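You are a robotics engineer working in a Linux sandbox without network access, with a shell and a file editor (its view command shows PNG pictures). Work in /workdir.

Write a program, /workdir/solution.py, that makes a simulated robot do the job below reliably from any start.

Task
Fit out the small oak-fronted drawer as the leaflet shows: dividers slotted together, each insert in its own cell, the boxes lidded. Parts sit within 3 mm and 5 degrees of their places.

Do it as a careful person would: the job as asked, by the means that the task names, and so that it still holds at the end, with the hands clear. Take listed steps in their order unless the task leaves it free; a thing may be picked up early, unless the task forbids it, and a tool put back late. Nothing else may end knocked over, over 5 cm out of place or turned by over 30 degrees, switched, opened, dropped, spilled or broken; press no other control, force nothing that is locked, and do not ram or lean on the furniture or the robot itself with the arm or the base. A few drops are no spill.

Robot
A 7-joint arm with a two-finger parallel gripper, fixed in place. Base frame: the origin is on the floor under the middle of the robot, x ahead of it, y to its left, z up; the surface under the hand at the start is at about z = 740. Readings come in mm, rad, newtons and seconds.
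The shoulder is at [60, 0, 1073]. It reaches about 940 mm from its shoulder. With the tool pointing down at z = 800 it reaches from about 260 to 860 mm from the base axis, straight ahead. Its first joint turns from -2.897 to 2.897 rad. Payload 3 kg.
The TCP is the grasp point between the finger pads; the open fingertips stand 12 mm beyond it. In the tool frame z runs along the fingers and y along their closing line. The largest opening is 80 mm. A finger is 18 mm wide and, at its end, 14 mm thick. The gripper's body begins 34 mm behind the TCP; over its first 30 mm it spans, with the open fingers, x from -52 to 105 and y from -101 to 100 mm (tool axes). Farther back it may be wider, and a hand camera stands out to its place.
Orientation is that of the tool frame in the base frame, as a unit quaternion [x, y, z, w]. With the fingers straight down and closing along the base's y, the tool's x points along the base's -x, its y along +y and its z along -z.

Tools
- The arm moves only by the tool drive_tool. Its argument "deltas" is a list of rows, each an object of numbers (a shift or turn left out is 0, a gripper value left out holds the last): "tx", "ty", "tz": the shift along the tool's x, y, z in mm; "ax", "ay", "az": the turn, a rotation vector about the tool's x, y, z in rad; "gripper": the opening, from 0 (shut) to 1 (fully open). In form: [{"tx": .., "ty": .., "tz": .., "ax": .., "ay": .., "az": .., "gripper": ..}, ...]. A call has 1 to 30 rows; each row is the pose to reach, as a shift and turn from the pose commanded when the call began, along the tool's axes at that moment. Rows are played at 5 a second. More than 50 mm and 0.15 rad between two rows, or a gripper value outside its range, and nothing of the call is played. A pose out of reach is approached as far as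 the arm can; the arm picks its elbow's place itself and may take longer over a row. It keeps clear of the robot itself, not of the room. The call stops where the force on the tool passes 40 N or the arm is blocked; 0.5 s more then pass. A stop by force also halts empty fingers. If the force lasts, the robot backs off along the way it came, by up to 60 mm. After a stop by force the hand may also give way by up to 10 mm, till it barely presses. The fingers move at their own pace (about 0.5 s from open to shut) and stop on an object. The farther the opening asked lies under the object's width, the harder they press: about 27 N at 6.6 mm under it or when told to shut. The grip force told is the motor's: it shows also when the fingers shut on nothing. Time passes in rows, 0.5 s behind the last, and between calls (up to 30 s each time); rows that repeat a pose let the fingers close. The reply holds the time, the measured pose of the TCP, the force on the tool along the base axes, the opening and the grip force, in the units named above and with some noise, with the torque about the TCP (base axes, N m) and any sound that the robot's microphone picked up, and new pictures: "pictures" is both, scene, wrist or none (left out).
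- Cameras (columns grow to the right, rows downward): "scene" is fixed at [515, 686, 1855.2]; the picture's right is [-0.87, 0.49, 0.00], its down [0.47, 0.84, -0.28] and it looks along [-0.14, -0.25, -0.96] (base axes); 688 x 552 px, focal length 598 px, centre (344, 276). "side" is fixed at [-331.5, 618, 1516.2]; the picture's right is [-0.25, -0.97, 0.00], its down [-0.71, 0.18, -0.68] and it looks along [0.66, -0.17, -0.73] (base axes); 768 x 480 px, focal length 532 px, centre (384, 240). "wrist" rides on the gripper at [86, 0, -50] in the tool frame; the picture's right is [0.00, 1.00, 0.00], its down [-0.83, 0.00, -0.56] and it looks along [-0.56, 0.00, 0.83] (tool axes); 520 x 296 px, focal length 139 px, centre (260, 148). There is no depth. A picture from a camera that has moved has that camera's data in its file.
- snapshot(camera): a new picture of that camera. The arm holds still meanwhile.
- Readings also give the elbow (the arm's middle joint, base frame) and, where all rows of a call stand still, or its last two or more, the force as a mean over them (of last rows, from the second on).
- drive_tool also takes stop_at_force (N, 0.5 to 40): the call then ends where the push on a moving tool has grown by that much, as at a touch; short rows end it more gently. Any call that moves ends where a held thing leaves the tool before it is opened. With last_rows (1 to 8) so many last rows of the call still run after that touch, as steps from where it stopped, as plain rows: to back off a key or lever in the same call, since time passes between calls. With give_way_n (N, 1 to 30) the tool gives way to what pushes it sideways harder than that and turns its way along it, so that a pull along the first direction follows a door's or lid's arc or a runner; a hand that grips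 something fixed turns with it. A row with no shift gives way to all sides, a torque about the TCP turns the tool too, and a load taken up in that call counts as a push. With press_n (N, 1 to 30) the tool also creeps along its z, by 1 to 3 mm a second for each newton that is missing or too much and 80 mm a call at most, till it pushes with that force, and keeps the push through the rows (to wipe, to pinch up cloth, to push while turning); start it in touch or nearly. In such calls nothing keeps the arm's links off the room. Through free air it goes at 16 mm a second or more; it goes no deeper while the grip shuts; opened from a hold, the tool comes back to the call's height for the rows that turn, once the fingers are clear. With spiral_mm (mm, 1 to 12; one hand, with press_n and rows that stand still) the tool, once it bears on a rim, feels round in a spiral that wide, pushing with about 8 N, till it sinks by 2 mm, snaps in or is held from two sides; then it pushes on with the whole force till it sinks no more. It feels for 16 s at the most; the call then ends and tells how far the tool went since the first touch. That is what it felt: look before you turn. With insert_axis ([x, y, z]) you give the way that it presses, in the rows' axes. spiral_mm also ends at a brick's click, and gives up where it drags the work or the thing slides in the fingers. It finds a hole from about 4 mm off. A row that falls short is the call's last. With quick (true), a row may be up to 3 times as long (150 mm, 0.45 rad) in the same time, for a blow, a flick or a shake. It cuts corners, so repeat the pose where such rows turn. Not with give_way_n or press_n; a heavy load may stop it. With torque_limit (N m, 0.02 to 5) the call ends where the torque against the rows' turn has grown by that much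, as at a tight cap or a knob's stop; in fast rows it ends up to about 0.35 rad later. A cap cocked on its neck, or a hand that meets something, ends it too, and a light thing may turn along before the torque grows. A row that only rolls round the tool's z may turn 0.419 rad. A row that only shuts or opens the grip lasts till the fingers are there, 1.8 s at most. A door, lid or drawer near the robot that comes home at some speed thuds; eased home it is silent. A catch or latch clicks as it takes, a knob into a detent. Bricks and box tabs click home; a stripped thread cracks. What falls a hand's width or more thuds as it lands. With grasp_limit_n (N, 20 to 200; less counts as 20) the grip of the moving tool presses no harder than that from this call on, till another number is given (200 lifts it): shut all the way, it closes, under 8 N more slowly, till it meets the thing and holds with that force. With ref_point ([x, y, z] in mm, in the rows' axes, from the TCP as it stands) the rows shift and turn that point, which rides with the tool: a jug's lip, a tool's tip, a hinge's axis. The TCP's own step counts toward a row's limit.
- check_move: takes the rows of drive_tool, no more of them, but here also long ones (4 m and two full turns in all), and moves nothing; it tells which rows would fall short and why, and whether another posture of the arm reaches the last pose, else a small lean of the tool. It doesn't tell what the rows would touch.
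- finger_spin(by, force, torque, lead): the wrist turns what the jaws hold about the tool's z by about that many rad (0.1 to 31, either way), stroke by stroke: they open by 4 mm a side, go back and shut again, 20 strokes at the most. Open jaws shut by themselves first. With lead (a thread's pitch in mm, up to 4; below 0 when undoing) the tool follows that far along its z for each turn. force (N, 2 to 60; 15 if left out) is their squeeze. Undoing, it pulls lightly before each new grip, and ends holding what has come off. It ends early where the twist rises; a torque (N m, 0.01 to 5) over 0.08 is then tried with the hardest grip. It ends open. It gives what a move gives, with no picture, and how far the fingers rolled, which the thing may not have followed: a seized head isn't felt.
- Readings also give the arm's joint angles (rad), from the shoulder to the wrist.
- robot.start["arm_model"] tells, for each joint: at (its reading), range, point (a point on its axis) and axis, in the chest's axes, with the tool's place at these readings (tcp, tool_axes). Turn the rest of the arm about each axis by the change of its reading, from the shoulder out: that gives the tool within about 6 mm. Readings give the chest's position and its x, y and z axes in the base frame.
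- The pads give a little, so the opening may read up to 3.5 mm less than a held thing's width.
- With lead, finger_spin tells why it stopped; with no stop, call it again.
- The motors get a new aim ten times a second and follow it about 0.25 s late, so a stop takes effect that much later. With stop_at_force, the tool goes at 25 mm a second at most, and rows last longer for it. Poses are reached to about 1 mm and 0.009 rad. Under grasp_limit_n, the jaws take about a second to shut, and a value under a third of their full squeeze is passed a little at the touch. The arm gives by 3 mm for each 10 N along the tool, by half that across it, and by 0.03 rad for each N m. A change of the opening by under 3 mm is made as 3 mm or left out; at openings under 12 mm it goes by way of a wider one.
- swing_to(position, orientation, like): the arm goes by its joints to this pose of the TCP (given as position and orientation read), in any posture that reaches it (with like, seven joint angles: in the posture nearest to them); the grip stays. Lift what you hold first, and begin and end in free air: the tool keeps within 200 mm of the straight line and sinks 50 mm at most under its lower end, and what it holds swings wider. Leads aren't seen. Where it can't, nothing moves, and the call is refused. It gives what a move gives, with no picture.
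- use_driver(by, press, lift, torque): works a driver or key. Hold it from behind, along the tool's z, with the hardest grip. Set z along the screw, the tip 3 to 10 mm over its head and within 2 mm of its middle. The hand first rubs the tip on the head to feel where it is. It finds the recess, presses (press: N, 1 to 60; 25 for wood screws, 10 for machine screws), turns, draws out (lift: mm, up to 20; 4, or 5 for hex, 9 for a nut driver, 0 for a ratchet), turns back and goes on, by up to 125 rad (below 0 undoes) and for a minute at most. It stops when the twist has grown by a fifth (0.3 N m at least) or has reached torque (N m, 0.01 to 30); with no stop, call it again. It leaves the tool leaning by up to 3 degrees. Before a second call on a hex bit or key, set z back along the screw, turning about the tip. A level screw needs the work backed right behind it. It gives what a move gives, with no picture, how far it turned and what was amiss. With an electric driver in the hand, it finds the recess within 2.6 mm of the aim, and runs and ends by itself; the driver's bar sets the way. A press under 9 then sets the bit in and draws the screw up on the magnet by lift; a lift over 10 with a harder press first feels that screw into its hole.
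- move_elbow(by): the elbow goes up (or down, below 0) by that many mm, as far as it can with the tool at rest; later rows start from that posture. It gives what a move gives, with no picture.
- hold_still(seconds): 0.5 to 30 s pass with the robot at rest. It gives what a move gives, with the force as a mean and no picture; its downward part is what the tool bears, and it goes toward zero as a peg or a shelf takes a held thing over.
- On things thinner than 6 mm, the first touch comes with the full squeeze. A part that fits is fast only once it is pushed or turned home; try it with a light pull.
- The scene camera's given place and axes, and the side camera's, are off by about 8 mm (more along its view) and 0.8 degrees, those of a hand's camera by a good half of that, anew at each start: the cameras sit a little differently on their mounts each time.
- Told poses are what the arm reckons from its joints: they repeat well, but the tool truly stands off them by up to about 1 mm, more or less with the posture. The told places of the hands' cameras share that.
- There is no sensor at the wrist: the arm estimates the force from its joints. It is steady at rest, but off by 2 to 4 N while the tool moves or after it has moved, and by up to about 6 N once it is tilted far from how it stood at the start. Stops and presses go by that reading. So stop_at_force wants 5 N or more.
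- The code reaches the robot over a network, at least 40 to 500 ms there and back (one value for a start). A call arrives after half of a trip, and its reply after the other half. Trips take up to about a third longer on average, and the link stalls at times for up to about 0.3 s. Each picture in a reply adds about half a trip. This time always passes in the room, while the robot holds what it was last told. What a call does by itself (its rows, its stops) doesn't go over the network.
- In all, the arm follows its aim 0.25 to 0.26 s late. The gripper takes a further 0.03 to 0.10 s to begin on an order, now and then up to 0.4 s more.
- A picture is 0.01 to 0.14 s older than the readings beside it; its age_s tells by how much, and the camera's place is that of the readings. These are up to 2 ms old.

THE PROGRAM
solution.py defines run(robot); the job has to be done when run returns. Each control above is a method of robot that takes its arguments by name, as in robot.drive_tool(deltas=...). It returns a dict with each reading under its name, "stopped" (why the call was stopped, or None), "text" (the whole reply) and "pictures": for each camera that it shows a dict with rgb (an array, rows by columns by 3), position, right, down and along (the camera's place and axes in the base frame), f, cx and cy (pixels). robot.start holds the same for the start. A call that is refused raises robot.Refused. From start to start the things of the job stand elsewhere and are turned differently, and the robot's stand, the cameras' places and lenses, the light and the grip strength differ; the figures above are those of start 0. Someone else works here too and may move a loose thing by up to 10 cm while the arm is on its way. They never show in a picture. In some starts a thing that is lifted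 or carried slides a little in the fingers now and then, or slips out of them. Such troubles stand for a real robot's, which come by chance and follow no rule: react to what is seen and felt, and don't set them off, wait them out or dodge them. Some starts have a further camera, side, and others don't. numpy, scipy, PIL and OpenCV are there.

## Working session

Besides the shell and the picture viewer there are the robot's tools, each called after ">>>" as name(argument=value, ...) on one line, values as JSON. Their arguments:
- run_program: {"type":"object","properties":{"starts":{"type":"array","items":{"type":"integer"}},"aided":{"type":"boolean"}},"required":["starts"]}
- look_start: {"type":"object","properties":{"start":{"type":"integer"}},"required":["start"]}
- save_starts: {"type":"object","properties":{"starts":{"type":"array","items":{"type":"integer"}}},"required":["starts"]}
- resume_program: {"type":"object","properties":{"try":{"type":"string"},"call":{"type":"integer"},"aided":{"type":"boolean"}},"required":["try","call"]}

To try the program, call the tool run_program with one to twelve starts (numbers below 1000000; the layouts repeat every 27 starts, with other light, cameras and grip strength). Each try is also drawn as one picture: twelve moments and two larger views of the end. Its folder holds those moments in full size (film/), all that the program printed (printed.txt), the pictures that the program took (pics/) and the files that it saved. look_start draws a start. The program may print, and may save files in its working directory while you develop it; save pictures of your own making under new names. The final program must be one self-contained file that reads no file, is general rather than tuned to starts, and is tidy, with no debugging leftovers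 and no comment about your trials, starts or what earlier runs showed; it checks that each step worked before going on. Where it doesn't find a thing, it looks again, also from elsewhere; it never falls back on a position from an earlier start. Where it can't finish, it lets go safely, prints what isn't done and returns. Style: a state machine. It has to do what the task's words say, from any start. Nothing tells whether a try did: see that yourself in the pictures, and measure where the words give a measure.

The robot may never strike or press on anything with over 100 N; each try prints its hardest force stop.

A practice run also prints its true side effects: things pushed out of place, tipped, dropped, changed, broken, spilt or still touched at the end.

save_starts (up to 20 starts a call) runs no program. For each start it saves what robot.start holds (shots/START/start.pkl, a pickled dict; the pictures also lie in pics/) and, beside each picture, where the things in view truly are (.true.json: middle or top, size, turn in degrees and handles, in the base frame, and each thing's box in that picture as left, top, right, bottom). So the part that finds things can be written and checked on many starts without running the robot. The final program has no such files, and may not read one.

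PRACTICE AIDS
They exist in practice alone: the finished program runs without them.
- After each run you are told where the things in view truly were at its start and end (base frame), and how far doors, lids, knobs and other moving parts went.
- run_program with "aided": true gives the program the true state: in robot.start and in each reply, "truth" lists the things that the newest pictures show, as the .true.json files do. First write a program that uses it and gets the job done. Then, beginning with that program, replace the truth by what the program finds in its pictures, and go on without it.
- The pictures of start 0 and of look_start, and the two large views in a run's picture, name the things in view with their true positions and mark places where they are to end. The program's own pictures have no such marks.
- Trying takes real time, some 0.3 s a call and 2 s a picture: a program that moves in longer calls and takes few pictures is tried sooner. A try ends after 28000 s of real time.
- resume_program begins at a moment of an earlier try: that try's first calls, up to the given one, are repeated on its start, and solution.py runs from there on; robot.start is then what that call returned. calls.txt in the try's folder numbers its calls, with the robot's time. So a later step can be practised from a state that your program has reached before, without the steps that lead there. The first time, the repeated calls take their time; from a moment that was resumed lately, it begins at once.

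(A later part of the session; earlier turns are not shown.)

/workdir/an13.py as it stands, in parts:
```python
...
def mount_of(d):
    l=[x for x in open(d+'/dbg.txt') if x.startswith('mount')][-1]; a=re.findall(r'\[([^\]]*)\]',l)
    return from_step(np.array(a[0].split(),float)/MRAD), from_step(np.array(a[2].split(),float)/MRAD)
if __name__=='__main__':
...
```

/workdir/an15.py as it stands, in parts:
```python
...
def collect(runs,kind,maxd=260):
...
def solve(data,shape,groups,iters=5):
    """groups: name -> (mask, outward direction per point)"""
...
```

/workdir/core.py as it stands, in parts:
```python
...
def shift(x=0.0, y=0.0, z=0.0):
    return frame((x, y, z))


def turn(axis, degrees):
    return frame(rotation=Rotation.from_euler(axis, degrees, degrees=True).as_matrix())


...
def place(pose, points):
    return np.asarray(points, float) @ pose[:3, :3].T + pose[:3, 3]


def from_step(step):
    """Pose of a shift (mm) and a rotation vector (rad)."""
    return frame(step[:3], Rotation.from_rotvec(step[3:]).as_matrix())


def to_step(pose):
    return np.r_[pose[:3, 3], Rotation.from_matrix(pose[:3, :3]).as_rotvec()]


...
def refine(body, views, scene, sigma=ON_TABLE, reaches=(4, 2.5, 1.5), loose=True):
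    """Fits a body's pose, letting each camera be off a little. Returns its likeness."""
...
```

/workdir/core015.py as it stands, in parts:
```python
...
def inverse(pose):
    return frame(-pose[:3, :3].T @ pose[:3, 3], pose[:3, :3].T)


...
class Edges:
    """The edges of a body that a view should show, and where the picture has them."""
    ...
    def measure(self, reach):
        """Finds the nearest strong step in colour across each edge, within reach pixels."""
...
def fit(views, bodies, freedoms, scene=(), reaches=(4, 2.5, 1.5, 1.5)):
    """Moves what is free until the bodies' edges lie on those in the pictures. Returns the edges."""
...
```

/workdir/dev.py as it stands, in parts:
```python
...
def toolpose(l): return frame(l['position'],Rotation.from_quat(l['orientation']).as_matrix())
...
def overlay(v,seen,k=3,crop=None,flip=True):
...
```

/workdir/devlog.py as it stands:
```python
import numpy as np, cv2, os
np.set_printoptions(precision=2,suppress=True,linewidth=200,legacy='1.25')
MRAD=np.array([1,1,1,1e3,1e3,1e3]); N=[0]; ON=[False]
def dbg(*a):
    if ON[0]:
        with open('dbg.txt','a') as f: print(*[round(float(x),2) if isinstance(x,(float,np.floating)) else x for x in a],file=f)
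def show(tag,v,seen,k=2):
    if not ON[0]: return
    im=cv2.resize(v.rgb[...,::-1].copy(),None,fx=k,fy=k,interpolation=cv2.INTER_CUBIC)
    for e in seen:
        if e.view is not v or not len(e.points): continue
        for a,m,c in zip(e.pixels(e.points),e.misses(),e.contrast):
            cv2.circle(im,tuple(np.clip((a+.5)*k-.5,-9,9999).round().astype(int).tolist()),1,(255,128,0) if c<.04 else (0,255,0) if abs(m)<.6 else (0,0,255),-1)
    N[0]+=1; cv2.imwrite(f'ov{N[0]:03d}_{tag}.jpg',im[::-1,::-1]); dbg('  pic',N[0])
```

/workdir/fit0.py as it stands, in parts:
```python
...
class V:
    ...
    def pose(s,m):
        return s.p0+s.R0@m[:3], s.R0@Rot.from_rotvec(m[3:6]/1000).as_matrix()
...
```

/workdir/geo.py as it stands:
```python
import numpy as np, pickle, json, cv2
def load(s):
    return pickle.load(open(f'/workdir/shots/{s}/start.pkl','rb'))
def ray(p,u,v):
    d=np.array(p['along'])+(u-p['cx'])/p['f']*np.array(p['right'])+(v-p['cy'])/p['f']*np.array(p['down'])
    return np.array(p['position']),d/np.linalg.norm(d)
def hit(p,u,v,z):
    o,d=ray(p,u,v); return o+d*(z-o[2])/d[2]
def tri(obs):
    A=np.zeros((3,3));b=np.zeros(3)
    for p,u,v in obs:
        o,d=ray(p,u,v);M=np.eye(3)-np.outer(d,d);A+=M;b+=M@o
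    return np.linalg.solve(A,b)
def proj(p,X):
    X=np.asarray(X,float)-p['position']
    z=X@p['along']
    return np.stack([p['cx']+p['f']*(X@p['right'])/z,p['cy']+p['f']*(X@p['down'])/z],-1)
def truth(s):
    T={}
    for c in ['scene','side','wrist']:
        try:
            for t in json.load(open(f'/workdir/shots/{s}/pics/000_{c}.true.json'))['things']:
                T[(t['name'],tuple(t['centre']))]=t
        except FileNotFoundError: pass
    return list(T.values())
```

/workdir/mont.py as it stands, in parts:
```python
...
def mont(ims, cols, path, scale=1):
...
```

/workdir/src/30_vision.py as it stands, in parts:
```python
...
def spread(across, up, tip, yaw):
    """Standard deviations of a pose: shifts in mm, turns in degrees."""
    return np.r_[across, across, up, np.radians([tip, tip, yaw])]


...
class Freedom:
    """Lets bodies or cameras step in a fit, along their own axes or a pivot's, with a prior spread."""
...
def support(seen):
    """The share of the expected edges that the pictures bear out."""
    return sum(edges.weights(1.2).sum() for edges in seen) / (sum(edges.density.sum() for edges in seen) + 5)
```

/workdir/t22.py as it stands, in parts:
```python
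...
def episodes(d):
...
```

```bash
cd /workdir && cat > t23.py <<'E'
from t22 import *
for d in sys.argv[1:]:
    L,V,eps,D=episodes('runs/'+d)
    calls=[int(l.split()[-1]) for l in open('runs/'+d+'/dbg.txt') if l.startswith('STATE insert')]
    for e in eps:
        b=e['b']
        if 'divider' not in b.kind: continue
        v=V(e['look']); sc=refine(b,[v],e['rest'],spread(2,.7,0,2),(6,4,2.5,1.5),loose=False)
        held=inverse(v.pose@v.hand_in_camera)@b.pose
        if place(held,(1,0,0))[0]<held[0,3]: held=held@turn('z',180)
        pitch=to_step(held@turn('x',180))[4]; held=shift(held[0,3],0,held[2,3])@from_step(np.r_[0,0,0,0,pitch,0])@turn('x',180)
        print(d,b.kind)
        for c in [c for c in calls if e['close']<c<e['end']][:6]:
            q=max(q for q in e['pics'] if q<=c); v=V(q); hand=v.pose@v.hand_in_camera; pivot=shift(*inverse(held)[:3,3])
            best=(0,)
            for p0 in np.arange(-.2,.21,.04):
                b.pose=hand@held@pivot@from_step(np.r_[0,0,0,0,p0,0])@inverse(pivot); f=Freedom([b],(1,.5,1,.003,.02,.005),pivot); s=support(fit([v],[b],[f],reaches=(3,2,1.5,1.5)))
                if s>best[0]: best=(s,b.pose)
            b.pose=best[1]; held=inverse(hand)@b.pose
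            refine(D,[v],[b],spread(3,0,0,1),(6,4,2.5,1.5),loose=False); rk=v.pose
            s=support(fit([v],[D],[Freedom([v],spread(1.2,1.2,.25,.25))],[b])); bias=v.pose@inverse(rk)
            P=inverse(D.pose)@bias@toolpose(L[c][2])@held; half=b.shape.boxes[:,1].max()
            ends=place(P,[(half,0,0),(-half,0,0)]); ax=0 if 'long' in b.kind else 1; mid=ends.mean(0)
            sl=min((-33,33) if ax==0 else (-66,0,66),key=lambda t:abs(t-mid[1-ax]))
            down=L[c][2]['position'][2]-L[c+1][2]['position'][2]
            print(f'   call {c} sup {best[0]:.2f} {s:.2f} along(cam+) {mid[ax]*np.sign(ends[0,ax]):5.2f} across',ends[:,1-ax]-sl,'z',ends[:,2]-66,f'down {down:.1f}','F',np.array(L[c+1][2]['contact_force'])@P[:3,:3]*0+np.array(L[c+1][2]['contact_force']))
E
(python3 t23.py 017_start27 017_start30 017_start35 017_start42 > r1.txt 2>&1 & python3 t23.py 017_start40 017_start43 017_start48 017_start50 017_start53 > r2.txt 2>&1; wait); cat r1.txt r2.txt | cut -c1-130
```

```text
017_start27 long divider
   call 22 sup 0.82 0.78 along(cam+)  0.25 across [0.34 0.07] z [4.89 4.28] down 21.6 F [-1.4 -2.8  1.8]
017_start27 long divider
   call 39 sup 0.82 0.76 along(cam+) -0.23 across [-0.4   0.38] z [5.13 5.41] down 22.5 F [-1.8 -1.5  0.2]
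017_start27 short divider
   call 57 sup 0.66 0.70 along(cam+)  0.22 across [0.17 0.18] z [ 3.52 11.22] down 7.1 F [-1.5 -0.4  0. ]
   call 69 sup 0.68 0.66 along(cam+)  0.97 across [-0.12  0.15] z [5.49 2.06] down 9.0 F [-0.9 -1.8 -1.9]
   call 81 sup 0.64 0.68 along(cam+)  1.68 across [0.4  0.55] z [5.7  2.05] down 7.5 F [-1.9 -0.3  0.3]
   call 92 sup 0.68 0.68 along(cam+)  1.29 across [-0.86 -0.78] z [ 5.82 -0.43] down 7.7 F [-0.7 -2.4 -0.5]
   call 106 sup 0.67 0.67 along(cam+)  0.18 across [ 0.27 -0.18] z [6.12 0.71] down 21.8 F [ 0.5 -2.2 -1.1]
017_start27 short divider
   call 124 sup 0.67 0.69 along(cam+) -1.39 across [-0.23 -0.43] z [5.25 5.87] down 21.7 F [ 0.4 -1.6 -2.2]
017_start27 short divider
   call 140 sup 0.70 0.69 along(cam+) -0.86 across [-0.14 -0.28] z [6.67 6.43] down 22.2 F [-0.5 -1.  -0.9]
017_start30 long divider
   call 19 sup 0.78 0.74 along(cam+) -0.54 across [0.  0.3] z [3.1 4.4] down 21.6 F [ 1.5 -1.4  1.2]
017_start30 long divider
   call 42 sup 0.80 0.78 along(cam+) -0.37 across [-0.56 -0.15] z [3.97 6.11] down 21.8 F [ 0.9 -0.8 -0.3]
017_start30 short divider
   call 59 sup 0.73 0.60 along(cam+)  2.91 across [ 0.45 -0.42] z [ 7.53 -3.58] down 9.4 F [ 1.8 -1.3  1.8]
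   call 77 sup 0.67 0.59 along(cam+) -0.54 across [-0.14  0.21] z [4.05 2.62] down 10.1 F [ 1.6 -0.6 -0.1]
   call 97 sup 0.53 0.61 along(cam+)  3.50 across [-1.09 -0.22] z [3.94 7.25] down 6.8 F [ 1.9 -1.2  1.8]
   call 111 sup 0.66 0.58 along(cam+)  4.12 across [1.07 0.13] z [ 8.87 -8.16] down 11.8 F [ 0.2 -2.7  1. ]
   call 127 sup 0.67 0.59 along(cam+)  0.71 across [-0.46  0.25] z [9.09 3.92] down 13.3 F [ 2.1 -1.3  0.8]
   call 138 sup 0.63 0.59 along(cam+)  1.33 across [ 0.12 -0.22] z [7.42 2.17] down 11.0 F [ 1.9 -0.9 -0.7]
017_start30 short divider
   call 207 sup 0.68 0.71 along(cam+)  0.60 across [-0.04  0.1 ] z [3.29 7.81] down 6.8 F [ 0.9 -1.2  0.4]
   call 219 sup 0.64 0.66 along(cam+)  0.71 across [0.29 0.37] z [3.39 2.51] down 6.1 F [ 0.8 -0.5  0.8]
   call 235 sup 0.70 0.66 along(cam+)  1.49 across [0.71 0.34] z [3.8  6.19] down 5.8 F [ 2.7 -1.4  0.4]
   call 252 sup 0.72 0.65 along(cam+)  1.08 across [-1.07 -0.46] z [3.43 4.06] down 6.5 F [ 1.3 -1.6  0.7]
   call 266 sup 0.69 0.66 along(cam+) -0.22 across [0.25 0.12] z [4.36 4.93] down 8.3 F [ 1.3 -1.7  1.3]
   call 279 sup 0.71 0.65 along(cam+)  1.58 across [0.01 0.06] z [4.16 5.43] down 6.0 F [ 1.  -0.8  2. ]
017_start30 short divider
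   call 351 sup 0.70 0.67 along(cam+)  0.46 across [0.12 0.26] z [3.79 9.88] down 7.3 F [ 0.2 -1.8  0.1]
   call 366 sup 0.66 0.63 along(cam+)  0.13 across [-0.49 -0.98] z [3.53 6.68] down 7.1 F [ 0.9 -0.9  0.4]
   call 379 sup 0.71 0.63 along(cam+)  0.78 across [0.71 0.13] z [4.14 4.82] down 7.3 F [ 1.3 -1.4  1.1]
   call 391 sup 0.68 0.65 along(cam+)  1.50 across [-0.82 -1.43] z [3.96 4.82] down 5.5 F [ 1.8 -0.9  0.2]
   call 407 sup 0.74 0.62 along(cam+) -0.37 across [0.33 0.  ] z [3.84 5.58] down 21.3 F [ 0.6 -0.8  0.7]
017_start35 long divider
   call 24 sup 0.78 0.76 along(cam+) -0.45 across [-0.21  0.16] z [4.26 5.88] down 22.3 F [-1.3  1.   0.8]
017_start35 long divider
   call 39 sup 0.78 0.70 along(cam+) -0.16 across [-0.37 -0.19] z [4.23 4.93] down 22.2 F [-2.1 -0.7  0.5]
017_start35 short divider
   call 61 sup 0.66 0.57 along(cam+)  0.59 across [ 0.41 -0.49] z [6.92 0.54] down 10.5 F [-0.8  1.1  1.4]
   call 71 sup 0.67 0.53 along(cam+)  2.11 across [ 0.39 -0.42] z [  5.8  -11.93] down 10.3 F [-1.   2.9  3.2]
   call 84 sup 0.68 0.58 along(cam+)  0.69 across [-0.42 -0.67] z [ 6.12 -5.63] down 9.3 F [-1.7  0.2  2.1]
   call 102 sup 0.47 0.58 along(cam+) -8.83 across [1.56 1.03] z [-4.83 49.45] down 7.5 F [-0.7  1.1  0.8]
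   call 116 sup 0.47 0.59 along(cam+) -8.89 across [0.62 1.43] z [-1.91 39.78] down 8.6 F [-1.4  0.5  3.1]
   call 128 sup 0.62 0.53 along(cam+) -1.43 across [-0.02  0.46] z [5.26 0.31] down 8.0 F [-1.4 -0.1  1.8]
017_start35 short divider
   call 535 sup 0.65 0.54 along(cam+)  0.43 across [ 0.36 -0.57] z [ 3.35 11.09] down 10.2 F [-1.9  1.1  1.8]
   call 548 sup 0.59 0.57 along(cam+) -2.13 across [0.54 0.59] z [ 3.04 24.17] down 11.4 F [-1.2  0.5  2. ]
   call 563 sup 0.68 0.54 along(cam+)  3.06 across [-1.03  0.43] z [ 7.96 -9.14] down 11.5 F [0.  0.7 2.5]
   call 576 sup 0.69 0.57 along(cam+) -0.27 across [1.1  2.01] z [6.21 1.88] down 11.5 F [-2.4  1.1  0.1]
   call 586 sup 0.56 0.58 along(cam+)  3.53 across [0.33 1.06] z [ 6.49 -9.6 ] down 9.5 F [-0.7  0.3  1.1]
   call 603 sup 0.52 0.56 along(cam+)  0.87 across [0.33 1.2 ] z [5.7  5.81] down 9.3 F [-1.5  0.5  1.9]
017_start35 short divider
   call 681 sup 0.64 0.55 along(cam+)  0.44 across [-0.3  -0.69] z [ 3.66 11.6 ] down 10.7 F [-2.7  0.   1.9]
   call 696 sup 0.60 0.58 along(cam+)  1.26 across [0.18 0.8 ] z [3.68 9.89] down 11.5 F [-1.7  0.5 -0.1]
   call 710 sup 0.59 0.54 along(cam+)  5.35 across [-0.69  2.06] z [  8.14 -14.49] down 9.0 F [-2.3  0.6 -0.3]
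   call 722 sup 0.64 0.55 along(cam+)  5.28 across [0.99 3.96] z [  8.15 -17.41] down 9.2 F [-2.3  0.7  2.1]
   call 737 sup 0.57 0.56 along(cam+)  8.17 across [-0.19  2.84] z [ 10.01 -14.74] down 10.9 F [0.3 2.3 2. ]
   call 749 sup 0.61 0.55 along(cam+)  3.23 across [-0.24  2.6 ] z [  8.97 -11.02] down 12.1 F [-3.2  1.   1.2]
017_start42 long divider
   call 31 sup 0.76 0.73 along(cam+)  0.28 across [-0.94  0.55] z [5.41 5.8 ] down 22.0 F [ 1.4 -2.2 -0.2]
017_start42 long divider
   call 55 sup 0.77 0.68 along(cam+)  0.50 across [-0.39 -0.14] z [6.1  1.74] down 7.9 F [ 0.9 -0.9  0.1]
   call 76 sup 0.75 0.68 along(cam+)  0.37 across [-0.12  0.49] z [6.56 0.96] down 7.6 F [ 1.5 -1.6 -0.5]
   call 90 sup 0.80 0.68 along(cam+)  1.10 across [-1.   -0.63] z [6.62 2.92] down 21.8 F [ 4.6 -5.   2.4]
   call 106 sup 0.81 0.66 along(cam+)  0.19 across [1.3  0.33] z [4.93 5.84] down 8.3 F [ 0.2 -0.9 -0.1]
   call 121 sup 0.80 0.66 along(cam+)  1.20 across [-0.44  1.03] z [ 8.71 -3.92] down 22.3 F [ 4.8 -3.2  1.2]
   call 135 sup 0.73 0.69 along(cam+)  1.20 across [0.4  0.42] z [5.15 5.36] down 22.1 F [ 0.8 -0.7 -0.6]
017_start42 short divider
   call 154 sup 0.59 0.55 along(cam+)  1.00 across [-0.26  0.55] z [5.7  4.93] down 8.7 F [ 0.9 -1.4  0.9]
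   call 166 sup 0.53 0.54 along(cam+)  1.37 across [0.36 0.55] z [6.21 2.03] down 8.5 F [-0.4 -0.7  2.2]
   call 181 sup 0.43 0.55 along(cam+)  1.88 across [-0.25 -1.41] z [4.35 7.28] down 7.4 F [ 1.3 -1.  -0.1]
   call 193 sup 0.65 0.56 along(cam+)  0.05 across [0.52 1.43] z [4.37 2.07] down 8.3 F [ 1.5 -0.8  0.9]
   call 206 sup 0.71 0.55 along(cam+) -1.76 across [-0.01  1.3 ] z [ 3.53 -0.97] down 6.9 F [-0.2 -0.4  0.8]
   call 223 sup 0.64 0.55 along(cam+)  2.13 across [0.13 1.37] z [ 3.82 -3.63] down 7.0 F [ 2.3 -2.9 -0.4]
017_start42 short divider
   call 322 sup 0.67 0.55 along(cam+) -1.81 across [ 0.41 -0.44] z [5.86 5.5 ] down 21.6 F [ 0.9 -1.2  0.3]
017_start42 short divider
   call 343 sup 0.66 0.63 along(cam+) -1.14 across [-0.17 -0.41] z [5.5  4.89] down 18.4 F [ 0.8 -2.  -1. ]
   call 359 sup 0.63 0.63 along(cam+)  0.41 across [ 0.21 -0.61] z [2.32 1.01] down 20.5 F [ 3.5 -0.2  2.5]
   call 375 sup 0.60 0.68 along(cam+)  0.61 across [0.49 1.07] z [3.02 7.64] down 22.1 F [-0.8 -1.6  0.3]
017_start40 long divider
   call 19 sup 0.80 0.78 along(cam+) -0.32 across [0.41 0.08] z [5.31 4.65] down 22.0 F [1.1 0.7 0. ]
017_start40 long divider
   call 39 sup 0.81 0.76 along(cam+) -0.54 across [-0.27  0.54] z [4.81 5.19] down 21.7 F [-2.8 -0.8  3. ]
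017_start40 short divider
   call 57 sup 0.65 0.65 along(cam+) -1.68 across [0.25 0.26] z [5.88 3.45] down 22.2 F [ 1.4 -1.1  0.9]
017_start40 short divider
   call 73 sup 0.72 0.64 along(cam+) -2.12 across [ 0.37 -0.11] z [5.64 4.43] down 18.0 F [-1.6 -0.5  0. ]
   call 87 sup 0.63 0.66 along(cam+)  3.26 across [ 0.36 -0.21] z [ 8.02 -4.4 ] down 10.3 F [1.2 1.3 2.7]
   call 106 sup 0.64 0.64 along(cam+)  1.96 across [-1.37 -0.81] z [ 7.67 -3.42] down 10.0 F [0.2 0.  2.2]
   call 117 sup 0.70 0.67 along(cam+) -1.28 across [0.57 1.05] z [5.88 4.11] down 9.4 F [ 0.5 -1.8  0.5]
   call 129 sup 0.61 0.67 along(cam+)  3.71 across [-0.04 -0.25] z [1.2  8.85] down 4.2 F [-1.9 -0.8  0.9]
   call 139 sup 0.55 0.65 along(cam+)  2.70 across [ 0.56 -0.03] z [ 4.28 -2.61] down 6.7 F [1.1 0.2 2.4]
017_start40 short divider
   call 200 sup 0.70 0.70 along(cam+) -1.77 across [0.24 0.08] z [4.39 4.37] down 10.0 F [0.2 0.5 1.1]
   call 219 sup 0.67 0.67 along(cam+)  3.16 across [-0.21  0.87] z [ 6.71 -4.27] down 9.8 F [ 0.6 -0.1  3.1]
   call 233 sup 0.68 0.67 along(cam+)  2.80 across [-1.14 -0.55] z [ 6.12 -8.86] down 6.5 F [-3.9 -5.3  3.3]
   call 250 sup 0.70 0.67 along(cam+) -0.21 across [0.35 0.26] z [ 3.84 -1.3 ] down 22.1 F [-0.8 -0.6  2.2]
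017_start43 long divider
017_start43 long divider
   call 50 sup 0.44 0.78 along(cam+) -0.39 across [-0.99 -2.6 ] z [ 4.68 18.17] down 21.8 F [0.1 2.4 0.2]
   call 64 sup 0.53 0.78 along(cam+)  1.89 across [-1.78 -0.74] z [7.74 1.93] down 20.2 F [ 0.5  1.2 -0.7]
   call 77 sup 0.46 0.78 along(cam+) -0.59 across [-2.39 -3.2 ] z [ 3.53 17.11] down 11.2 F [-2.7  3.2  1.9]
   call 95 sup 0.46 0.78 along(cam+) -0.97 across [-0.95 -1.2 ] z [ 3.21 17.23] down 22.4 F [-1.5  1.2 -1. ]
017_start43 short divider
   call 114 sup 0.71 0.62 along(cam+) -1.15 across [ 0.28 -0.01] z [4.51 9.61] down 9.1 F [ 0.5  2.4 -0.5]
   call 133 sup 0.65 0.63 along(cam+)  2.69 across [0.12 0.26] z [5.8  2.34] down 11.5 F [-0.8  1.2  0.1]
   call 155 sup 0.59 0.61 along(cam+)  1.05 across [-1.08 -0.38] z [ 4.16 -6.81] down 6.5 F [-0.1  1.7  1.9]
   call 165 sup 0.54 0.61 along(cam+)  0.99 across [0.44 1.38] z [ 4.17 -2.56] down 6.0 F [0.5 1.4 1. ]
   call 180 sup 0.56 0.61 along(cam+)  1.99 across [0.27 0.7 ] z [ 3.94 -1.42] down 6.4 F [-1.2  1.3  3.1]
   call 192 sup 0.65 0.63 along(cam+) -0.58 across [-0.47  0.41] z [4.14 1.01] down 7.7 F [0.6 1.7 1.1]
017_start43 short divider
   call 749 sup 0.68 0.66 along(cam+) -0.20 across [-0.49 -0.16] z [4.41 8.63] down 7.3 F [-2.4  1.1  2. ]
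   call 763 sup 0.70 0.67 along(cam+) -3.28 across [ 0.21 -0.68] z [ 1.94 13.75] down 6.8 F [-0.8  1.7 -0.3]
   call 776 sup 0.58 0.66 along(cam+) -2.34 across [-0.53 -1.58] z [ 2.95 10.  ] down 7.9 F [-0.9  0.9  0.9]
   call 787 sup 0.61 0.64 along(cam+) -0.53 across [0.76 0.92] z [4.75 5.41] down 7.9 F [-1.9  1.5  2.4]
   call 801 sup 0.55 0.66 along(cam+)  1.81 across [0.12 1.2 ] z [4.37 2.93] down 6.8 F [-0.2  3.   2. ]
   call 812 sup 0.60 0.67 along(cam+) -1.15 across [-0.12  1.22] z [ 3.4  -1.23] down 6.7 F [-0.8  2.2  0.3]
017_start43 short divider
   call 882 sup 0.66 0.67 along(cam+) -1.97 across [ 0.33 -0.71] z [ 3.62 12.84] down 9.2 F [-0.6  2.1 -0.4]
   call 892 sup 0.67 0.65 along(cam+) -2.24 across [ 0.4  -0.97] z [ 2.73 14.18] down 7.6 F [-0.4  1.4  1.9]
   call 910 sup 0.69 0.65 along(cam+) -1.59 across [-0.85 -1.27] z [3.42 6.83] down 8.7 F [0.4 3.2 0.3]
   call 922 sup 0.66 0.64 along(cam+)  3.18 across [0.59 2.25] z [ 9.04 -8.1 ] down 12.3 F [-0.7  1.5  2.6]
   call 938 sup 0.61 0.66 along(cam+)  0.85 across [-0.02  0.24] z [4.02 2.52] down 7.3 F [-1.1  2.  -0.6]
   call 950 sup 0.59 0.66 along(cam+)  1.25 across [-0.43  2.18] z [ 4.59 -5.13] down 7.6 F [-0.4  1.9  1.8]
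017_start48 long divider
   call 22 sup 0.74 0.82 along(cam+) -0.39 across [-0.22 -0.33] z [4.88 5.47] down 22.2 F [-0.6 -0.5  0.2]
017_start48 long divider
   call 39 sup 0.72 0.76 along(cam+)  0.11 across [-0.35  0.13] z [4.84 6.47] down 22.1 F [-0.1  0.4 -0.2]
017_start48 short divider
   call 54 sup 0.52 0.63 along(cam+)  2.17 across [-0.23 -0.01] z [3.91 6.79] down 8.5 F [-0.2  1.1  2.4]
   call 71 sup 0.54 0.62 along(cam+)  3.46 across [0.58 0.  ] z [ 4.95 -2.16] down 7.6 F [-0.4  0.8  0.5]
   call 90 sup 0.64 0.59 along(cam+)  8.16 across [-0.53  2.11] z [  6.92 -30.78] down 6.3 F [0.4 0.6 0.7]
   call 106 sup 0.51 0.58 along(cam+)  3.96 across [1.61 1.86] z [ 5.83 -9.62] down 5.5 F [-1.7  0.4  1.2]
   call 118 sup 0.57 0.62 along(cam+)  4.79 across [ 0.51 -2.45] z [  6.62 -17.64] down 5.7 F [-4.6 -2.8  4.1]
   call 129 sup 0.48 0.58 along(cam+)  3.99 across [-0.21 -0.44] z [ 4.63 -0.72] down 6.9 F [2.  1.3 2.5]
017_start48 short divider
   call 223 sup 0.60 0.65 along(cam+)  2.33 across [-0.04  0.5 ] z [3.44 6.67] down 6.5 F [-0.5  0.3  0.5]
   call 237 sup 0.54 0.59 along(cam+)  2.10 across [ 0.19 -0.51] z [3.86 1.62] down 14.6 F [-0.6  1.2  0.5]
   call 253 sup 0.57 0.62 along(cam+)  3.56 across [-0.9  -0.56] z [ 6.19 -2.26] down 7.3 F [-2.  -0.1  3.4]
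   call 263 sup 0.56 0.60 along(cam+)  3.18 across [1.19 0.81] z [ 4.73 -0.43] down 8.8 F [-0.4  2.   0.4]
   call 274 sup 0.63 0.66 along(cam+)  4.13 across [ 0.13 -2.45] z [  9.46 -13.88] down 7.9 F [-3.3 -2.3  2.7]
   call 290 sup 0.70 0.64 along(cam+)  4.62 across [-0.61 -2.24] z [  8.39 -11.17] down 10.3 F [-0.4  0.2  0.9]
017_start48 short divider
   call 354 sup 0.73 0.70 along(cam+)  1.51 across [-0.28 -0.27] z [5.87 3.65] down 9.3 F [-1.7 -0.4  0. ]
   call 365 sup 0.75 0.72 along(cam+)  0.38 across [ 0.25 -0.09] z [6.21 6.03] down 22.0 F [-0.1 -0.4  0.6]
017_start50 long divider
   call 24 sup 0.82 0.84 along(cam+) -0.17 across [-0.56 -0.51] z [3.55 5.04] down 22.4 F [0.1 1.4 1.8]
017_start50 long divider
   call 43 sup 0.86 0.81 along(cam+) -0.11 across [-0.38  0.32] z [4.98 4.07] down 22.2 F [-1.1  1.6  0.5]
017_start50 short divider
   call 65 sup 0.69 0.70 along(cam+)  0.32 across [0.23 0.52] z [5.22 5.03] down 7.1 F [-1.7 -1.1  4.8]
   call 78 sup 0.69 0.70 along(cam+)  1.62 across [-0.08 -1.15] z [ 5.85 -1.73] down 8.5 F [-0.2  0.3  2.5]
   call 98 sup 0.75 0.69 along(cam+)  6.82 across [ 0.48 -3.66] z [  5.87 -20.2 ] down 5.7 F [0.2 0.1 2.5]
   call 112 sup 0.72 0.69 along(cam+)  6.32 across [-0.13 -4.7 ] z [  5.72 -20.56] down 5.4 F [-1.1  0.3  1.3]
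   call 127 sup 0.66 0.69 along(cam+)  1.99 across [ 0.21 -1.52] z [ 6.52 -4.68] down 9.0 F [-1.2  0.7  1.9]
   call 140 sup 0.59 0.69 along(cam+)  3.43 across [ 0.36 -1.13] z [ 5.79 -2.03] down 6.7 F [-1.   0.4  1.6]
017_start50 short divider
   call 281 sup 0.75 0.71 along(cam+)  0.71 across [-0.07  0.16] z [3.6  6.98] down 8.3 F [-0.3  1.   1. ]
   call 291 sup 0.64 0.72 along(cam+)  3.98 across [-0.   -1.45] z [ 6.33 -3.65] down 7.2 F [0.2 0.2 3. ]
   call 301 sup 0.67 0.73 along(cam+)  3.69 across [ 0.53 -0.79] z [ 5.75 -6.74] down 8.6 F [ 0.3 -0.2  1. ]
   call 316 sup 0.65 0.71 along(cam+)  2.91 across [-0.76 -2.06] z [ 5.73 -4.22] down 7.2 F [ 0.2 -0.5  2.7]
   call 326 sup 0.68 0.71 along(cam+)  4.52 across [ 0.26 -1.17] z [ 5.89 -4.58] down 6.6 F [0.4 1.  2.3]
   call 342 sup 0.66 0.71 along(cam+)  3.44 across [ 0.51 -1.38] z [ 5.8  -8.04] down 8.5 F [-0.8  0.2  4. ]
017_start50 short divider
   call 432 sup 0.70 0.73 along(cam+)  0.46 across [-0.63  0.67] z [4.19 7.84] down 15.1 F [-0.3  1.   3. ]
   call 443 sup 0.66 0.72 along(cam+)  2.28 across [-0.32 -0.81] z [3.9  0.76] down 7.4 F [-0.4  0.1  2.5]
   call 457 sup 0.63 0.71 along(cam+)  2.86 across [ 0.3  -1.14] z [ 5.46 -5.5 ] down 8.5 F [0.  0.1 2.8]
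   call 469 sup 0.77 0.74 along(cam+)  6.98 across [-0.75 -4.31] z [  6.98 -21.08] down 6.4 F [0.4 2.1 2.2]
   call 480 sup 0.73 0.71 along(cam+)  3.93 across [ 0.14 -1.8 ] z [ 6.21 -3.52] down 6.4 F [0.8 0.5 1.8]
   call 490 sup 0.74 0.71 along(cam+)  4.44 across [-0.08 -3.4 ] z [  5.77 -16.17] down 6.1 F [-0.1 -0.6  3. ]
017_start53 long divider
017_start53 long divider
   call 48 sup 0.81 0.76 along(cam+) -0.29 across [-0.42  0.83] z [5.26 6.24] down 22.5 F [0.8 0.1 1.8]
017_start53 short divider
   call 70 sup 0.66 0.69 along(cam+) -1.05 across [0.48 0.07] z [ 1.71 37.68] down 11.5 F [-0.3  0.7 -0.9]
   call 86 sup 0.69 0.67 along(cam+) -0.97 across [-0.32 -0.42] z [ 5.35 19.12] down 10.2 F [-0.6  0.6  1.9]
   call 97 sup 0.73 0.66 along(cam+)  3.54 across [-0.88 -0.07] z [ 9.59 -4.15] down 12.5 F [-0.7 -0.1  1.2]
   call 108 sup 0.58 0.67 along(cam+) -0.46 across [1.37 1.2 ] z [2.61 8.66] down 7.5 F [1.3 1.3 0.3]
   call 123 sup 0.72 0.64 along(cam+)  2.97 across [ 0.77 -0.7 ] z [  9.11 -18.38] down 11.4 F [-2.4  0.2  3. ]
   call 134 sup 0.64 0.66 along(cam+)  0.76 across [0.22 0.45] z [4.47 1.74] down 7.4 F [-1.   1.2  2. ]
017_start53 short divider
   call 199 sup 0.71 0.69 along(cam+)  3.61 across [-0.39  0.37] z [11.52  2.08] down 13.6 F [-1.   0.2 -0.8]
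   call 212 sup 0.68 0.71 along(cam+) -0.00 across [ 0.19 -0.1 ] z [ 4.96 15.09] down 12.3 F [-0.2  0.1  0.7]
   call 234 sup 0.60 0.68 along(cam+) -3.56 across [-1.21 -0.97] z [-0.64 15.68] down 8.9 F [-0.4 -1.2 -0.6]
   call 247 sup 0.51 0.71 along(cam+)  1.06 across [1.34 1.59] z [5.58 2.09] down 8.6 F [ 0.3 -0.2  1.4]
   call 258 sup 0.50 0.67 along(cam+) -3.30 across [0.44 0.62] z [3.33 6.63] down 0.9 F [-0.6 -2.   0.4]
   call 272 sup 0.52 0.66 along(cam+)  0.60 across [0.2  0.64] z [3.47 0.3 ] down 5.8 F [-0.3 -0.2  1. ]
017_start53 short divider
   call 346 sup 0.63 0.68 along(cam+)  4.53 across [0.12 0.18] z [9.26 6.06] down 11.7 F [ 1.4  2.5 -0.4]
   call 360 sup 0.69 0.66 along(cam+)  2.83 across [-0.58  0.04] z [10.41  0.38] down 12.9 F [0.2 0.3 0.1]
   call 371 sup 0.67 0.66 along(cam+)  0.80 across [-0.58 -1.5 ] z [ 3.82 14.37] down 11.2 F [ 0.2 -1.1  0.2]
   call 386 sup 0.73 0.70 along(cam+)  1.12 across [0.63 0.23] z [8.04 1.82] down 11.8 F [-3.3 -3.4  6.6]
   call 401 sup 0.69 0.67 along(cam+) -1.34 across [-0.04 -0.02] z [2.45 9.65] down 11.3 F [-0.1 -1.2  0.5]
   call 413 sup 0.66 0.69 along(cam+) -3.52 across [ 0.85 -1.53] z [ 0.34 24.62] down 10.2 F [-0.2  0.   0.5]
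```

```bash
cd /workdir && grep -n "divider\"" core015.py | head; cat > t24.py <<'E'
from t22 import *
ims=[]
for d,k in (('017_start27',2),('017_start50',2),('017_start48',3),('017_start27',0)):
    L,V,eps,D=episodes('runs/'+d); e=eps[k]; b=e['b']
    v=V(e['look']); sc=refine(b,[v],e['rest'],spread(2,.7,0,2),(6,4,2.5,1.5),loose=False)
    held=inverse(v.pose@v.hand_in_camera)@b.pose; held[1,3]=0
    row=[]
    for j,q in enumerate((e['look'],e['pics'][0])):
        v=V(q)
        if j: b.pose=v.pose@v.hand_in_camera@held; fit([v],[b],[Freedom([b],(.5,.5,.5,.003,.003,.005))],reaches=(3,2,1.5))
        s=[Edges(v,b,[]).measure(1.5)]
        raw=overlay(v,[],k=5,flip=True); ov=overlay(v,s,k=5,flip=True)
        ims+=[raw[330:1480,1300-110:1300+110],ov[330:1480,1300-110:1300+110]]
mont(ims[:8]+ims[12:],12,'v/a.png',.72)
E
rm -f v/a.png; python3 t24.py
```

```text
270:    divider_shape("long divider", 265.0, (-PITCH, 0, PITCH), True),
271:    divider_shape("short divider", 199.0, (-PITCH / 2, PITCH / 2), False),
691:    return ([Slot("long divider", 0, y) for y in (-PITCH / 2, PITCH / 2)]
692:            + [Slot("short divider", x, 0, 90) for x in (PITCH, 0, -PITCH)]
707:GRIPS = {"long divider": Grip(38, 6, 180, 14, 20), "short divider": Grip(37, 6, 180, 14, 16),
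942:            if side.part and "divider" in side.kind and "divider" not in slot.kind:
1024:                if self.missing(kind) and "divider" in kind:
1142:        free = [(body, np.r_[0.4, 0.4, 0.1, 0.008, 0, 0.003]) for body in self.placed if "divider" in body.kind]
```

View /workdir/v/a.png

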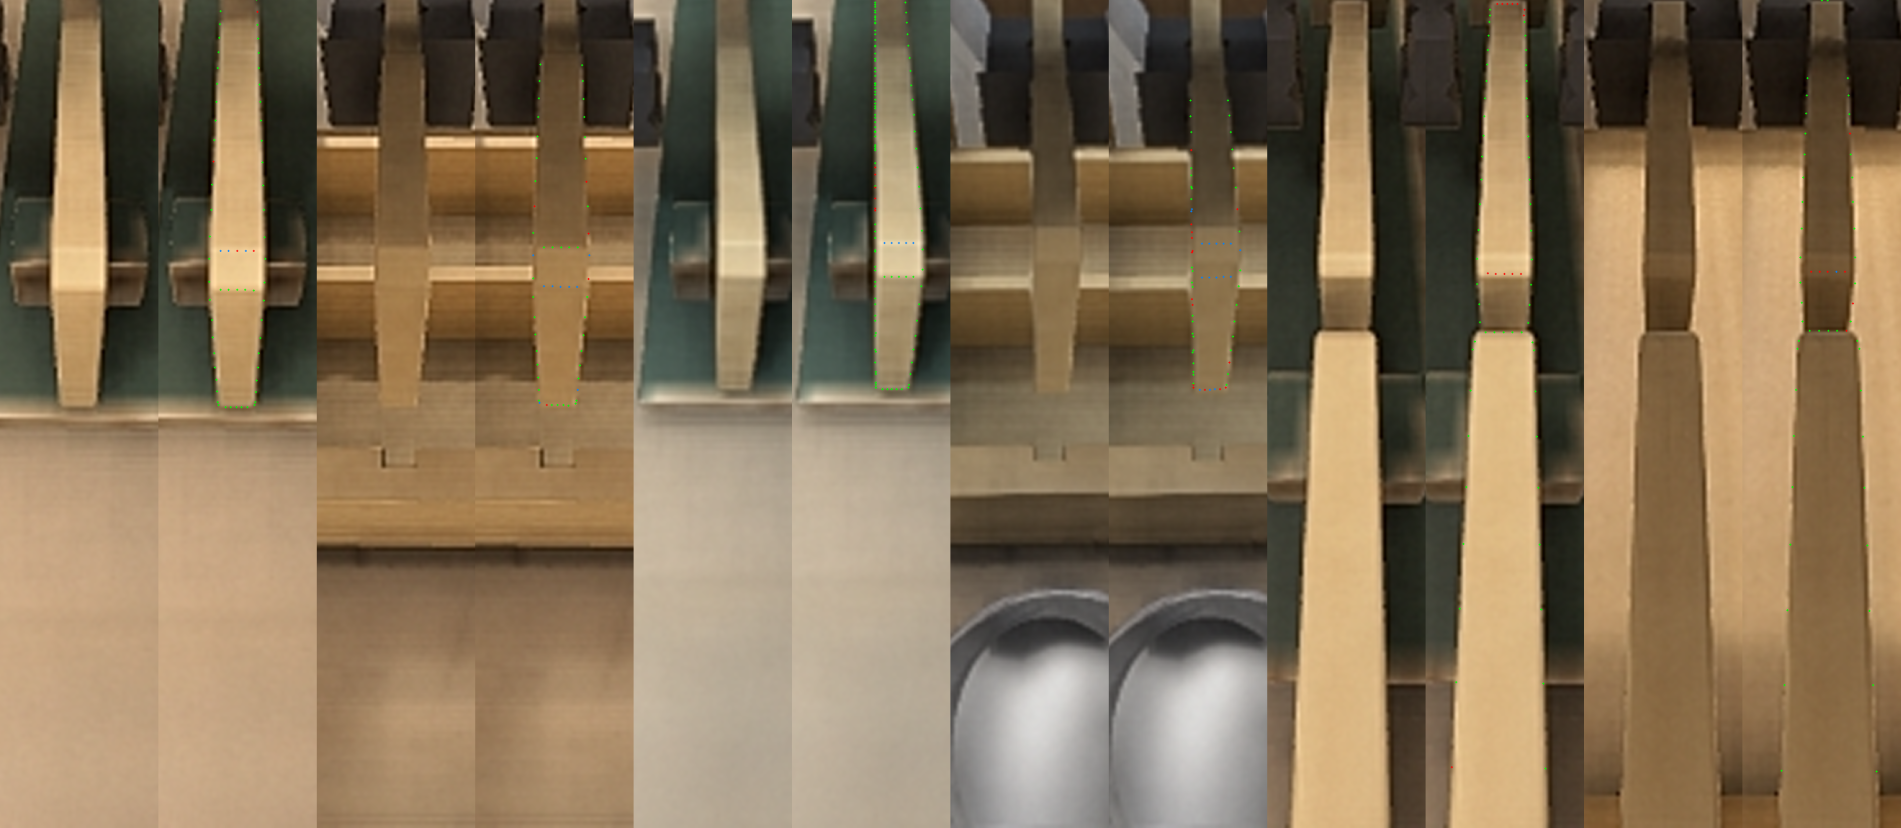

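```bash
cd /workdir && sed -i 's/np.array(a\[2\].split(),float)/np.array(a[-1].split(),float)/' an13.py && sed -i 's/\]\[:6\]:/][:int(__import__("os").environ.get("N",1))]:/; s/,.F.,np.array.*$/)/; s/^        print(d,b.kind)/        if "long" in b.kind: continue/; s/f.   call {c}/f'"'"'{d[-7:]} {c}/' t23.py && (python3 t23.py 014_start1 015_start2 015_start4 015_start5 015_start6 015_start7 > r1.txt 2>&1 & python3 t23.py 015_start9 015_start11 015_start12 015_start14 015_start17 > r2.txt 2>&1; wait); cat r1.txt r2.txt | cut -c1-130; grep -c "STATE insert" runs/015*/dbg.txt | tr '\n' ' '
```

```text
_start1 77 sup 0.67 0.76 along(cam+) -1.82 across [0.44 0.11] z [2.09 8.88] down 64.2
_start1 93 sup 0.73 0.77 along(cam+) -0.39 across [0.1  0.04] z [3.78 5.7 ] down 64.0
_start4 96 sup 0.66 0.73 along(cam+) -0.77 across [-0.23 -0.64] z [2.6  9.63] down 65.0
_start4 118 sup 0.76 0.73 along(cam+)  1.55 across [-0.07 -0.65] z [3.74 7.2 ] down 10.3
_start5 61 sup 0.76 0.73 along(cam+)  0.29 across [-0.22  0.13] z [5.34 4.  ] down 11.5
_start5 97 sup 0.71 0.74 along(cam+) -1.05 across [-0.44 -0.43] z [3.44 4.88] down 63.0
_start5 120 sup 0.68 0.68 along(cam+) -0.75 across [-0.62 -0.07] z [4.38 5.53] down 63.5
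_start6 57 sup 0.67 0.67 along(cam+) -0.90 across [0.13 0.07] z [2.35 9.35] down 8.5
_start6 73 sup 0.66 0.69 along(cam+)  0.10 across [0.03 0.17] z [1.09 8.68] down 9.7
_start6 109 sup 0.67 0.64 along(cam+)  0.03 across [ 0.44 -0.48] z [2.39 8.35] down 13.4
_start7 75 sup 0.52 0.64 along(cam+)  1.08 across [-0.34 -0.63] z [5.05 0.86] down 9.3
_start9 65 sup 0.68 0.70 along(cam+) -2.61 across [0.38 0.38] z [1.02 9.25] down 11.8
start11 79 sup 0.73 0.69 along(cam+)  0.08 across [-0.67  0.01] z [ 0.86 10.03] down 10.5
start12 58 sup 0.68 0.72 along(cam+) -0.38 across [0.18 0.42] z [4.36 6.04] down 9.8
start12 79 sup 0.72 0.73 along(cam+) -0.62 across [-0.59  0.42] z [4.08 6.81] down 64.7
start12 154 sup 0.75 0.70 along(cam+) -2.33 across [0.45 0.5 ] z [3.04 4.84] down 11.9
start14 65 sup 0.67 0.65 along(cam+) -1.48 across [0.95 1.11] z [2.92 5.13] down 62.8
start14 81 sup 0.71 0.65 along(cam+) -1.64 across [ 0.11 -0.02] z [4.16 6.97] down 64.3
start14 103 sup 0.71 0.60 along(cam+) -1.65 across [0.82 0.9 ] z [3.61 5.91] down 63.7
start17 66 sup 0.70 0.69 along(cam+)  0.10 across [-0.6  -0.32] z [4.63 3.99] down 8.0
start17 82 sup 0.68 0.74 along(cam+) -1.22 across [-0.42 -0.53] z [2.69 8.37] down 64.5
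runs/015_start11/dbg.txt:3 runs/015_start12/dbg.txt:11 runs/015_start14/dbg.txt:10 runs/015_start17/dbg.txt:4 runs/015_start2/dbg.txt:4 runs/015_start4/dbg.txt:10 runs/015_start5/dbg.txt:10 runs/015_start6/dbg.txt:7 runs/015_start7/dbg.txt:3 runs/015_start9/dbg.txt:3 
```

```bash
cd /workdir && python3 -c "
import geo
for s in (0,1,5):
  seen=set()
  for t in geo.truth(s):
    if t['name'] not in seen: print(t); seen.add(t['name'])
" | cut -c1-230 | head -24
```

```text
{'name': 'long divider', 'centre': [108.0, 740.0, 766.0], 'size': [265.0, 6.0, 40.0], 'yaw': 45.0, 'tilt': 0, 'foot_top_z': [746.0, 786.0]}
{'name': 'short divider', 'centre': [79.0, 770.0, 766.0], 'size': [199.0, 6.0, 40.0], 'yaw': 45.0, 'tilt': 0, 'foot_top_z': [746.0, 786.0]}
{'name': 'walnut box', 'centre': [787.0, 499.0, 768.0], 'size': [58.0, 58.0, 56.0], 'yaw': 119.0, 'tilt': 0, 'foot_top_z': [740.0, 796.0], 'box': [314, 186, 334, 201]}
{'name': 'walnut lid', 'centre': [380.0, 222.0, 754.0], 'size': [58.0, 58.0, 28.0], 'yaw': 126.0, 'tilt': 0, 'foot_top_z': [740.0, 768.0], 'box': [220, 39, 260, 86]}
{'name': 'steel brush cup', 'centre': [534.0, 360.0, 783.0], 'size': [58.0, 58.0, 86.0], 'yaw': 65.0, 'tilt': 0, 'foot_top_z': [740.0, 826.0], 'box': [285, 121, 318, 159]}
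{'name': 'cherry lipstick block', 'centre': [471.0, 264.0, 774.0], 'size': [58.0, 58.0, 68.0], 'yaw': -144.0, 'tilt': 0, 'foot_top_z': [740.0, 808.0], 'box': [243, 90, 278, 128]}
{'name': 'black ring stand', 'centre': [584.0, 254.0, 776.0], 'size': [58.0, 58.0, 72.0], 'yaw': -38.0, 'tilt': 0, 'foot_top_z': [740.0, 812.0], 'box': [243, 134, 271, 163]}
{'name': 'long divider', 'centre': [38.0, 670.0, 766.0], 'size': [265.0, 6.0, 40.0], 'yaw': 45.0, 'tilt': 0, 'foot_top_z': [746.0, 786.0]}
{'name': 'short divider', 'centre': [8.0, 699.0, 766.0], 'size': [199.0, 6.0, 40.0], 'yaw': 45.0, 'tilt': 0, 'foot_top_z': [746.0, 786.0]}
{'name': 'walnut box', 'centre': [445.0, 250.0, 768.0], 'size': [58.0, 58.0, 56.0], 'yaw': -54.0, 'tilt': 0, 'foot_top_z': [740.0, 796.0], 'box': [341, 97, 386, 136]}
{'name': 'walnut lid', 'centre': [505.0, 184.0, 754.0], 'size': [58.0, 58.0, 28.0], 'yaw': 67.0, 'tilt': 0, 'foot_top_z': [740.0, 768.0], 'box': [311, 122, 341, 146]}
{'name': 'steel brush cup', 'centre': [655.0, 368.0, 783.0], 'size': [58.0, 58.0, 86.0], 'yaw': -125.0, 'tilt': 0, 'foot_top_z': [740.0, 826.0], 'box': [358, 166, 397, 199]}
{'name': 'cherry lipstick block', 'centre': [790.0, 235.0, 774.0], 'size': [58.0, 58.0, 68.0], 'yaw': -86.0, 'tilt': 0, 'foot_top_z': [740.0, 808.0], 'box': [310, 192, 329, 208]}
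{'name': 'black ring stand', 'centre': [645.0, 58.0, 776.0], 'size': [58.0, 58.0, 72.0], 'yaw': -26.0, 'tilt': 0, 'foot_top_z': [740.0, 812.0], 'box': [265, 161, 289, 188]}
{'name': 'long divider', 'centre': [38.0, 740.0, 766.0], 'size': [265.0, 6.0, 40.0], 'yaw': 45.0, 'tilt': 0, 'foot_top_z': [746.0, 786.0]}
{'name': 'short divider', 'centre': [8.0, 770.0, 766.0], 'size': [199.0, 6.0, 40.0], 'yaw': 45.0, 'tilt': 0, 'foot_top_z': [746.0, 786.0]}
{'name': 'walnut box', 'centre': [428.0, 609.0, 768.0], 'size': [58.0, 58.0, 56.0], 'yaw': 105.0, 'tilt': 0, 'foot_top_z': [740.0, 796.0], 'box': [377, 101, 427, 135]}
{'name': 'walnut lid', 'centre': [154.0, 383.0, 754.0], 'size': [58.0, 58.0, 28.0], 'yaw': 40.0, 'tilt': 0, 'foot_top_z': [740.0, 768.0]}
{'name': 'steel brush cup', 'centre': [522.0, 371.0, 783.0], 'size': [58.0, 58.0, 86.0], 'yaw': -29.0, 'tilt': 0, 'foot_top_z': [740.0, 826.0], 'box': [289, 135, 317, 169]}
{'name': 'cherry lipstick block', 'centre': [564.0, 491.0, 774.0], 'size': [58.0, 58.0, 68.0], 'yaw': -21.0, 'tilt': 0, 'foot_top_z': [740.0, 808.0], 'box': [321, 145, 351, 169]}
{'name': 'black ring stand', 'centre': [353.0, 229.0, 776.0], 'size': [58.0, 58.0, 72.0], 'yaw': 95.0, 'tilt': 0, 'foot_top_z': [740.0, 812.0], 'box': [235, 70, 263, 99]}
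```

```bash
cd /workdir && cat > t25.py <<'E'
from an15 import *
for kind in ('short divider','long divider'):
    sh=SHAPES[kind]; data=[]
    import an15
    D=collect((27,30,40,42,50,53,48),kind,330)
    for b,vs in D: refine(b,[v for v,_ in vs],vs[0][1],spread(3,0,0,3))
    E=sh.edges; P=E[:,:3].copy(); T=np.abs(E[:,3:6]); half=sh.boxes[:,1].max(); ax=np.abs(P[:,0]); X=np.sign(P)*[1,0,0]; Y=np.sign(P)*[0,1,0]
    nc=np.array([33] if 'short' in kind else [0,66]); near=nc[np.abs(ax[:,None]-nc).argmin(1)]; NX=X*np.sign(ax-near)[:,None]
    G={'end vert':((T[:,2]>.99)&(ax>half-.1),X),'cham top':((T[:,0]>.6)&(T[:,0]<.8)&(P[:,2]>20),X),'cham bot':((T[:,0]>.6)&(T[:,0]<.8)&(P[:,2]<20),X),
       'x37':((T[:,1]>.99)&(ax>half-.1)&(P[:,2]>20),X),'x3':((T[:,1]>.99)&(ax>half-.1)&(P[:,2]<20),X),'x40':((T[:,1]>.99)&(ax>half-4)&(P[:,2]>39.9),X),
       'top':((T[:,0]>.99)&(P[:,2]>39.9),Y),'bot':((T[:,0]>.99)&(P[:,2]<.1),Y),'root':((T[:,0]>.99)&(np.abs(P[:,2]-20)<2),Y),'notch w':((T[:,2]>.99)&(ax<half-5),NX)}
    print(kind,len(D),sum(len(v) for _,v in D)); solve(D,sh,{k:(m*1.,o) for k,(m,o) in G.items()},7)
E
python3 t25.py
```

```text
short divider 21 146
   end vert dr,dz [-0.03  0.  ] sd [0.05 1.41] support 0.87 1991
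   cham top dr,dz [-0.59 -0.59] sd [1. 1.] support 0.85 487
   cham bot dr,dz [ 0.46 -0.46] sd [1. 1.] support 0.63 260
   x37 dr,dz [ 0.1  -1.18] sd [0.06 0.1 ] support 0.81 370
   x3 dr,dz [-0.15 -1.77] sd [0.09 0.25] support 0.69 208
   x40 dr,dz [ 0.2 -0.3] sd [0.08 0.1 ] support 0.19 463
   top dr,dz [-0.06 -1.02] sd [0.01 0.07] support 0.96 6284
   bot dr,dz [-0.32 -0.99] sd [0.06 0.13] support 0.61 2105
   root dr,dz [-0.43 -1.22] sd [0.11 0.15] support 0.53 292
   notch w dr,dz [-0.06 -0.  ] sd [0.03 1.41] support 0.63 1688
long divider 14 56
   end vert dr,dz [-0.57 -0.  ] sd [0.08 1.41] support 0.82 321
   cham top dr,dz [-0.18 -0.18] sd [1. 1.] support 0.61 62
   cham bot dr,dz [-0.73  0.73] sd [1.01 1.01] support 0.76 61
   x37 dr,dz [-0.43 -0.45] sd [1.41 1.41] support 0.0 0
   x3 dr,dz [0. 0.] sd [1.41 1.41] support 0.0 0
   x40 dr,dz [-0.15  0.62] sd [0.18 0.26] support 0.56 86
   top dr,dz [-0.08  0.13] sd [0.01 0.09] support 0.97 4810
   bot dr,dz [-0.17  1.02] sd [1.41 1.41] support 0.0 0
   root dr,dz [-0.08  0.31] sd [0.04 0.11] support 0.94 328
   notch w dr,dz [-0.13  0.  ] sd [0.02 1.41] support 0.75 1432
```

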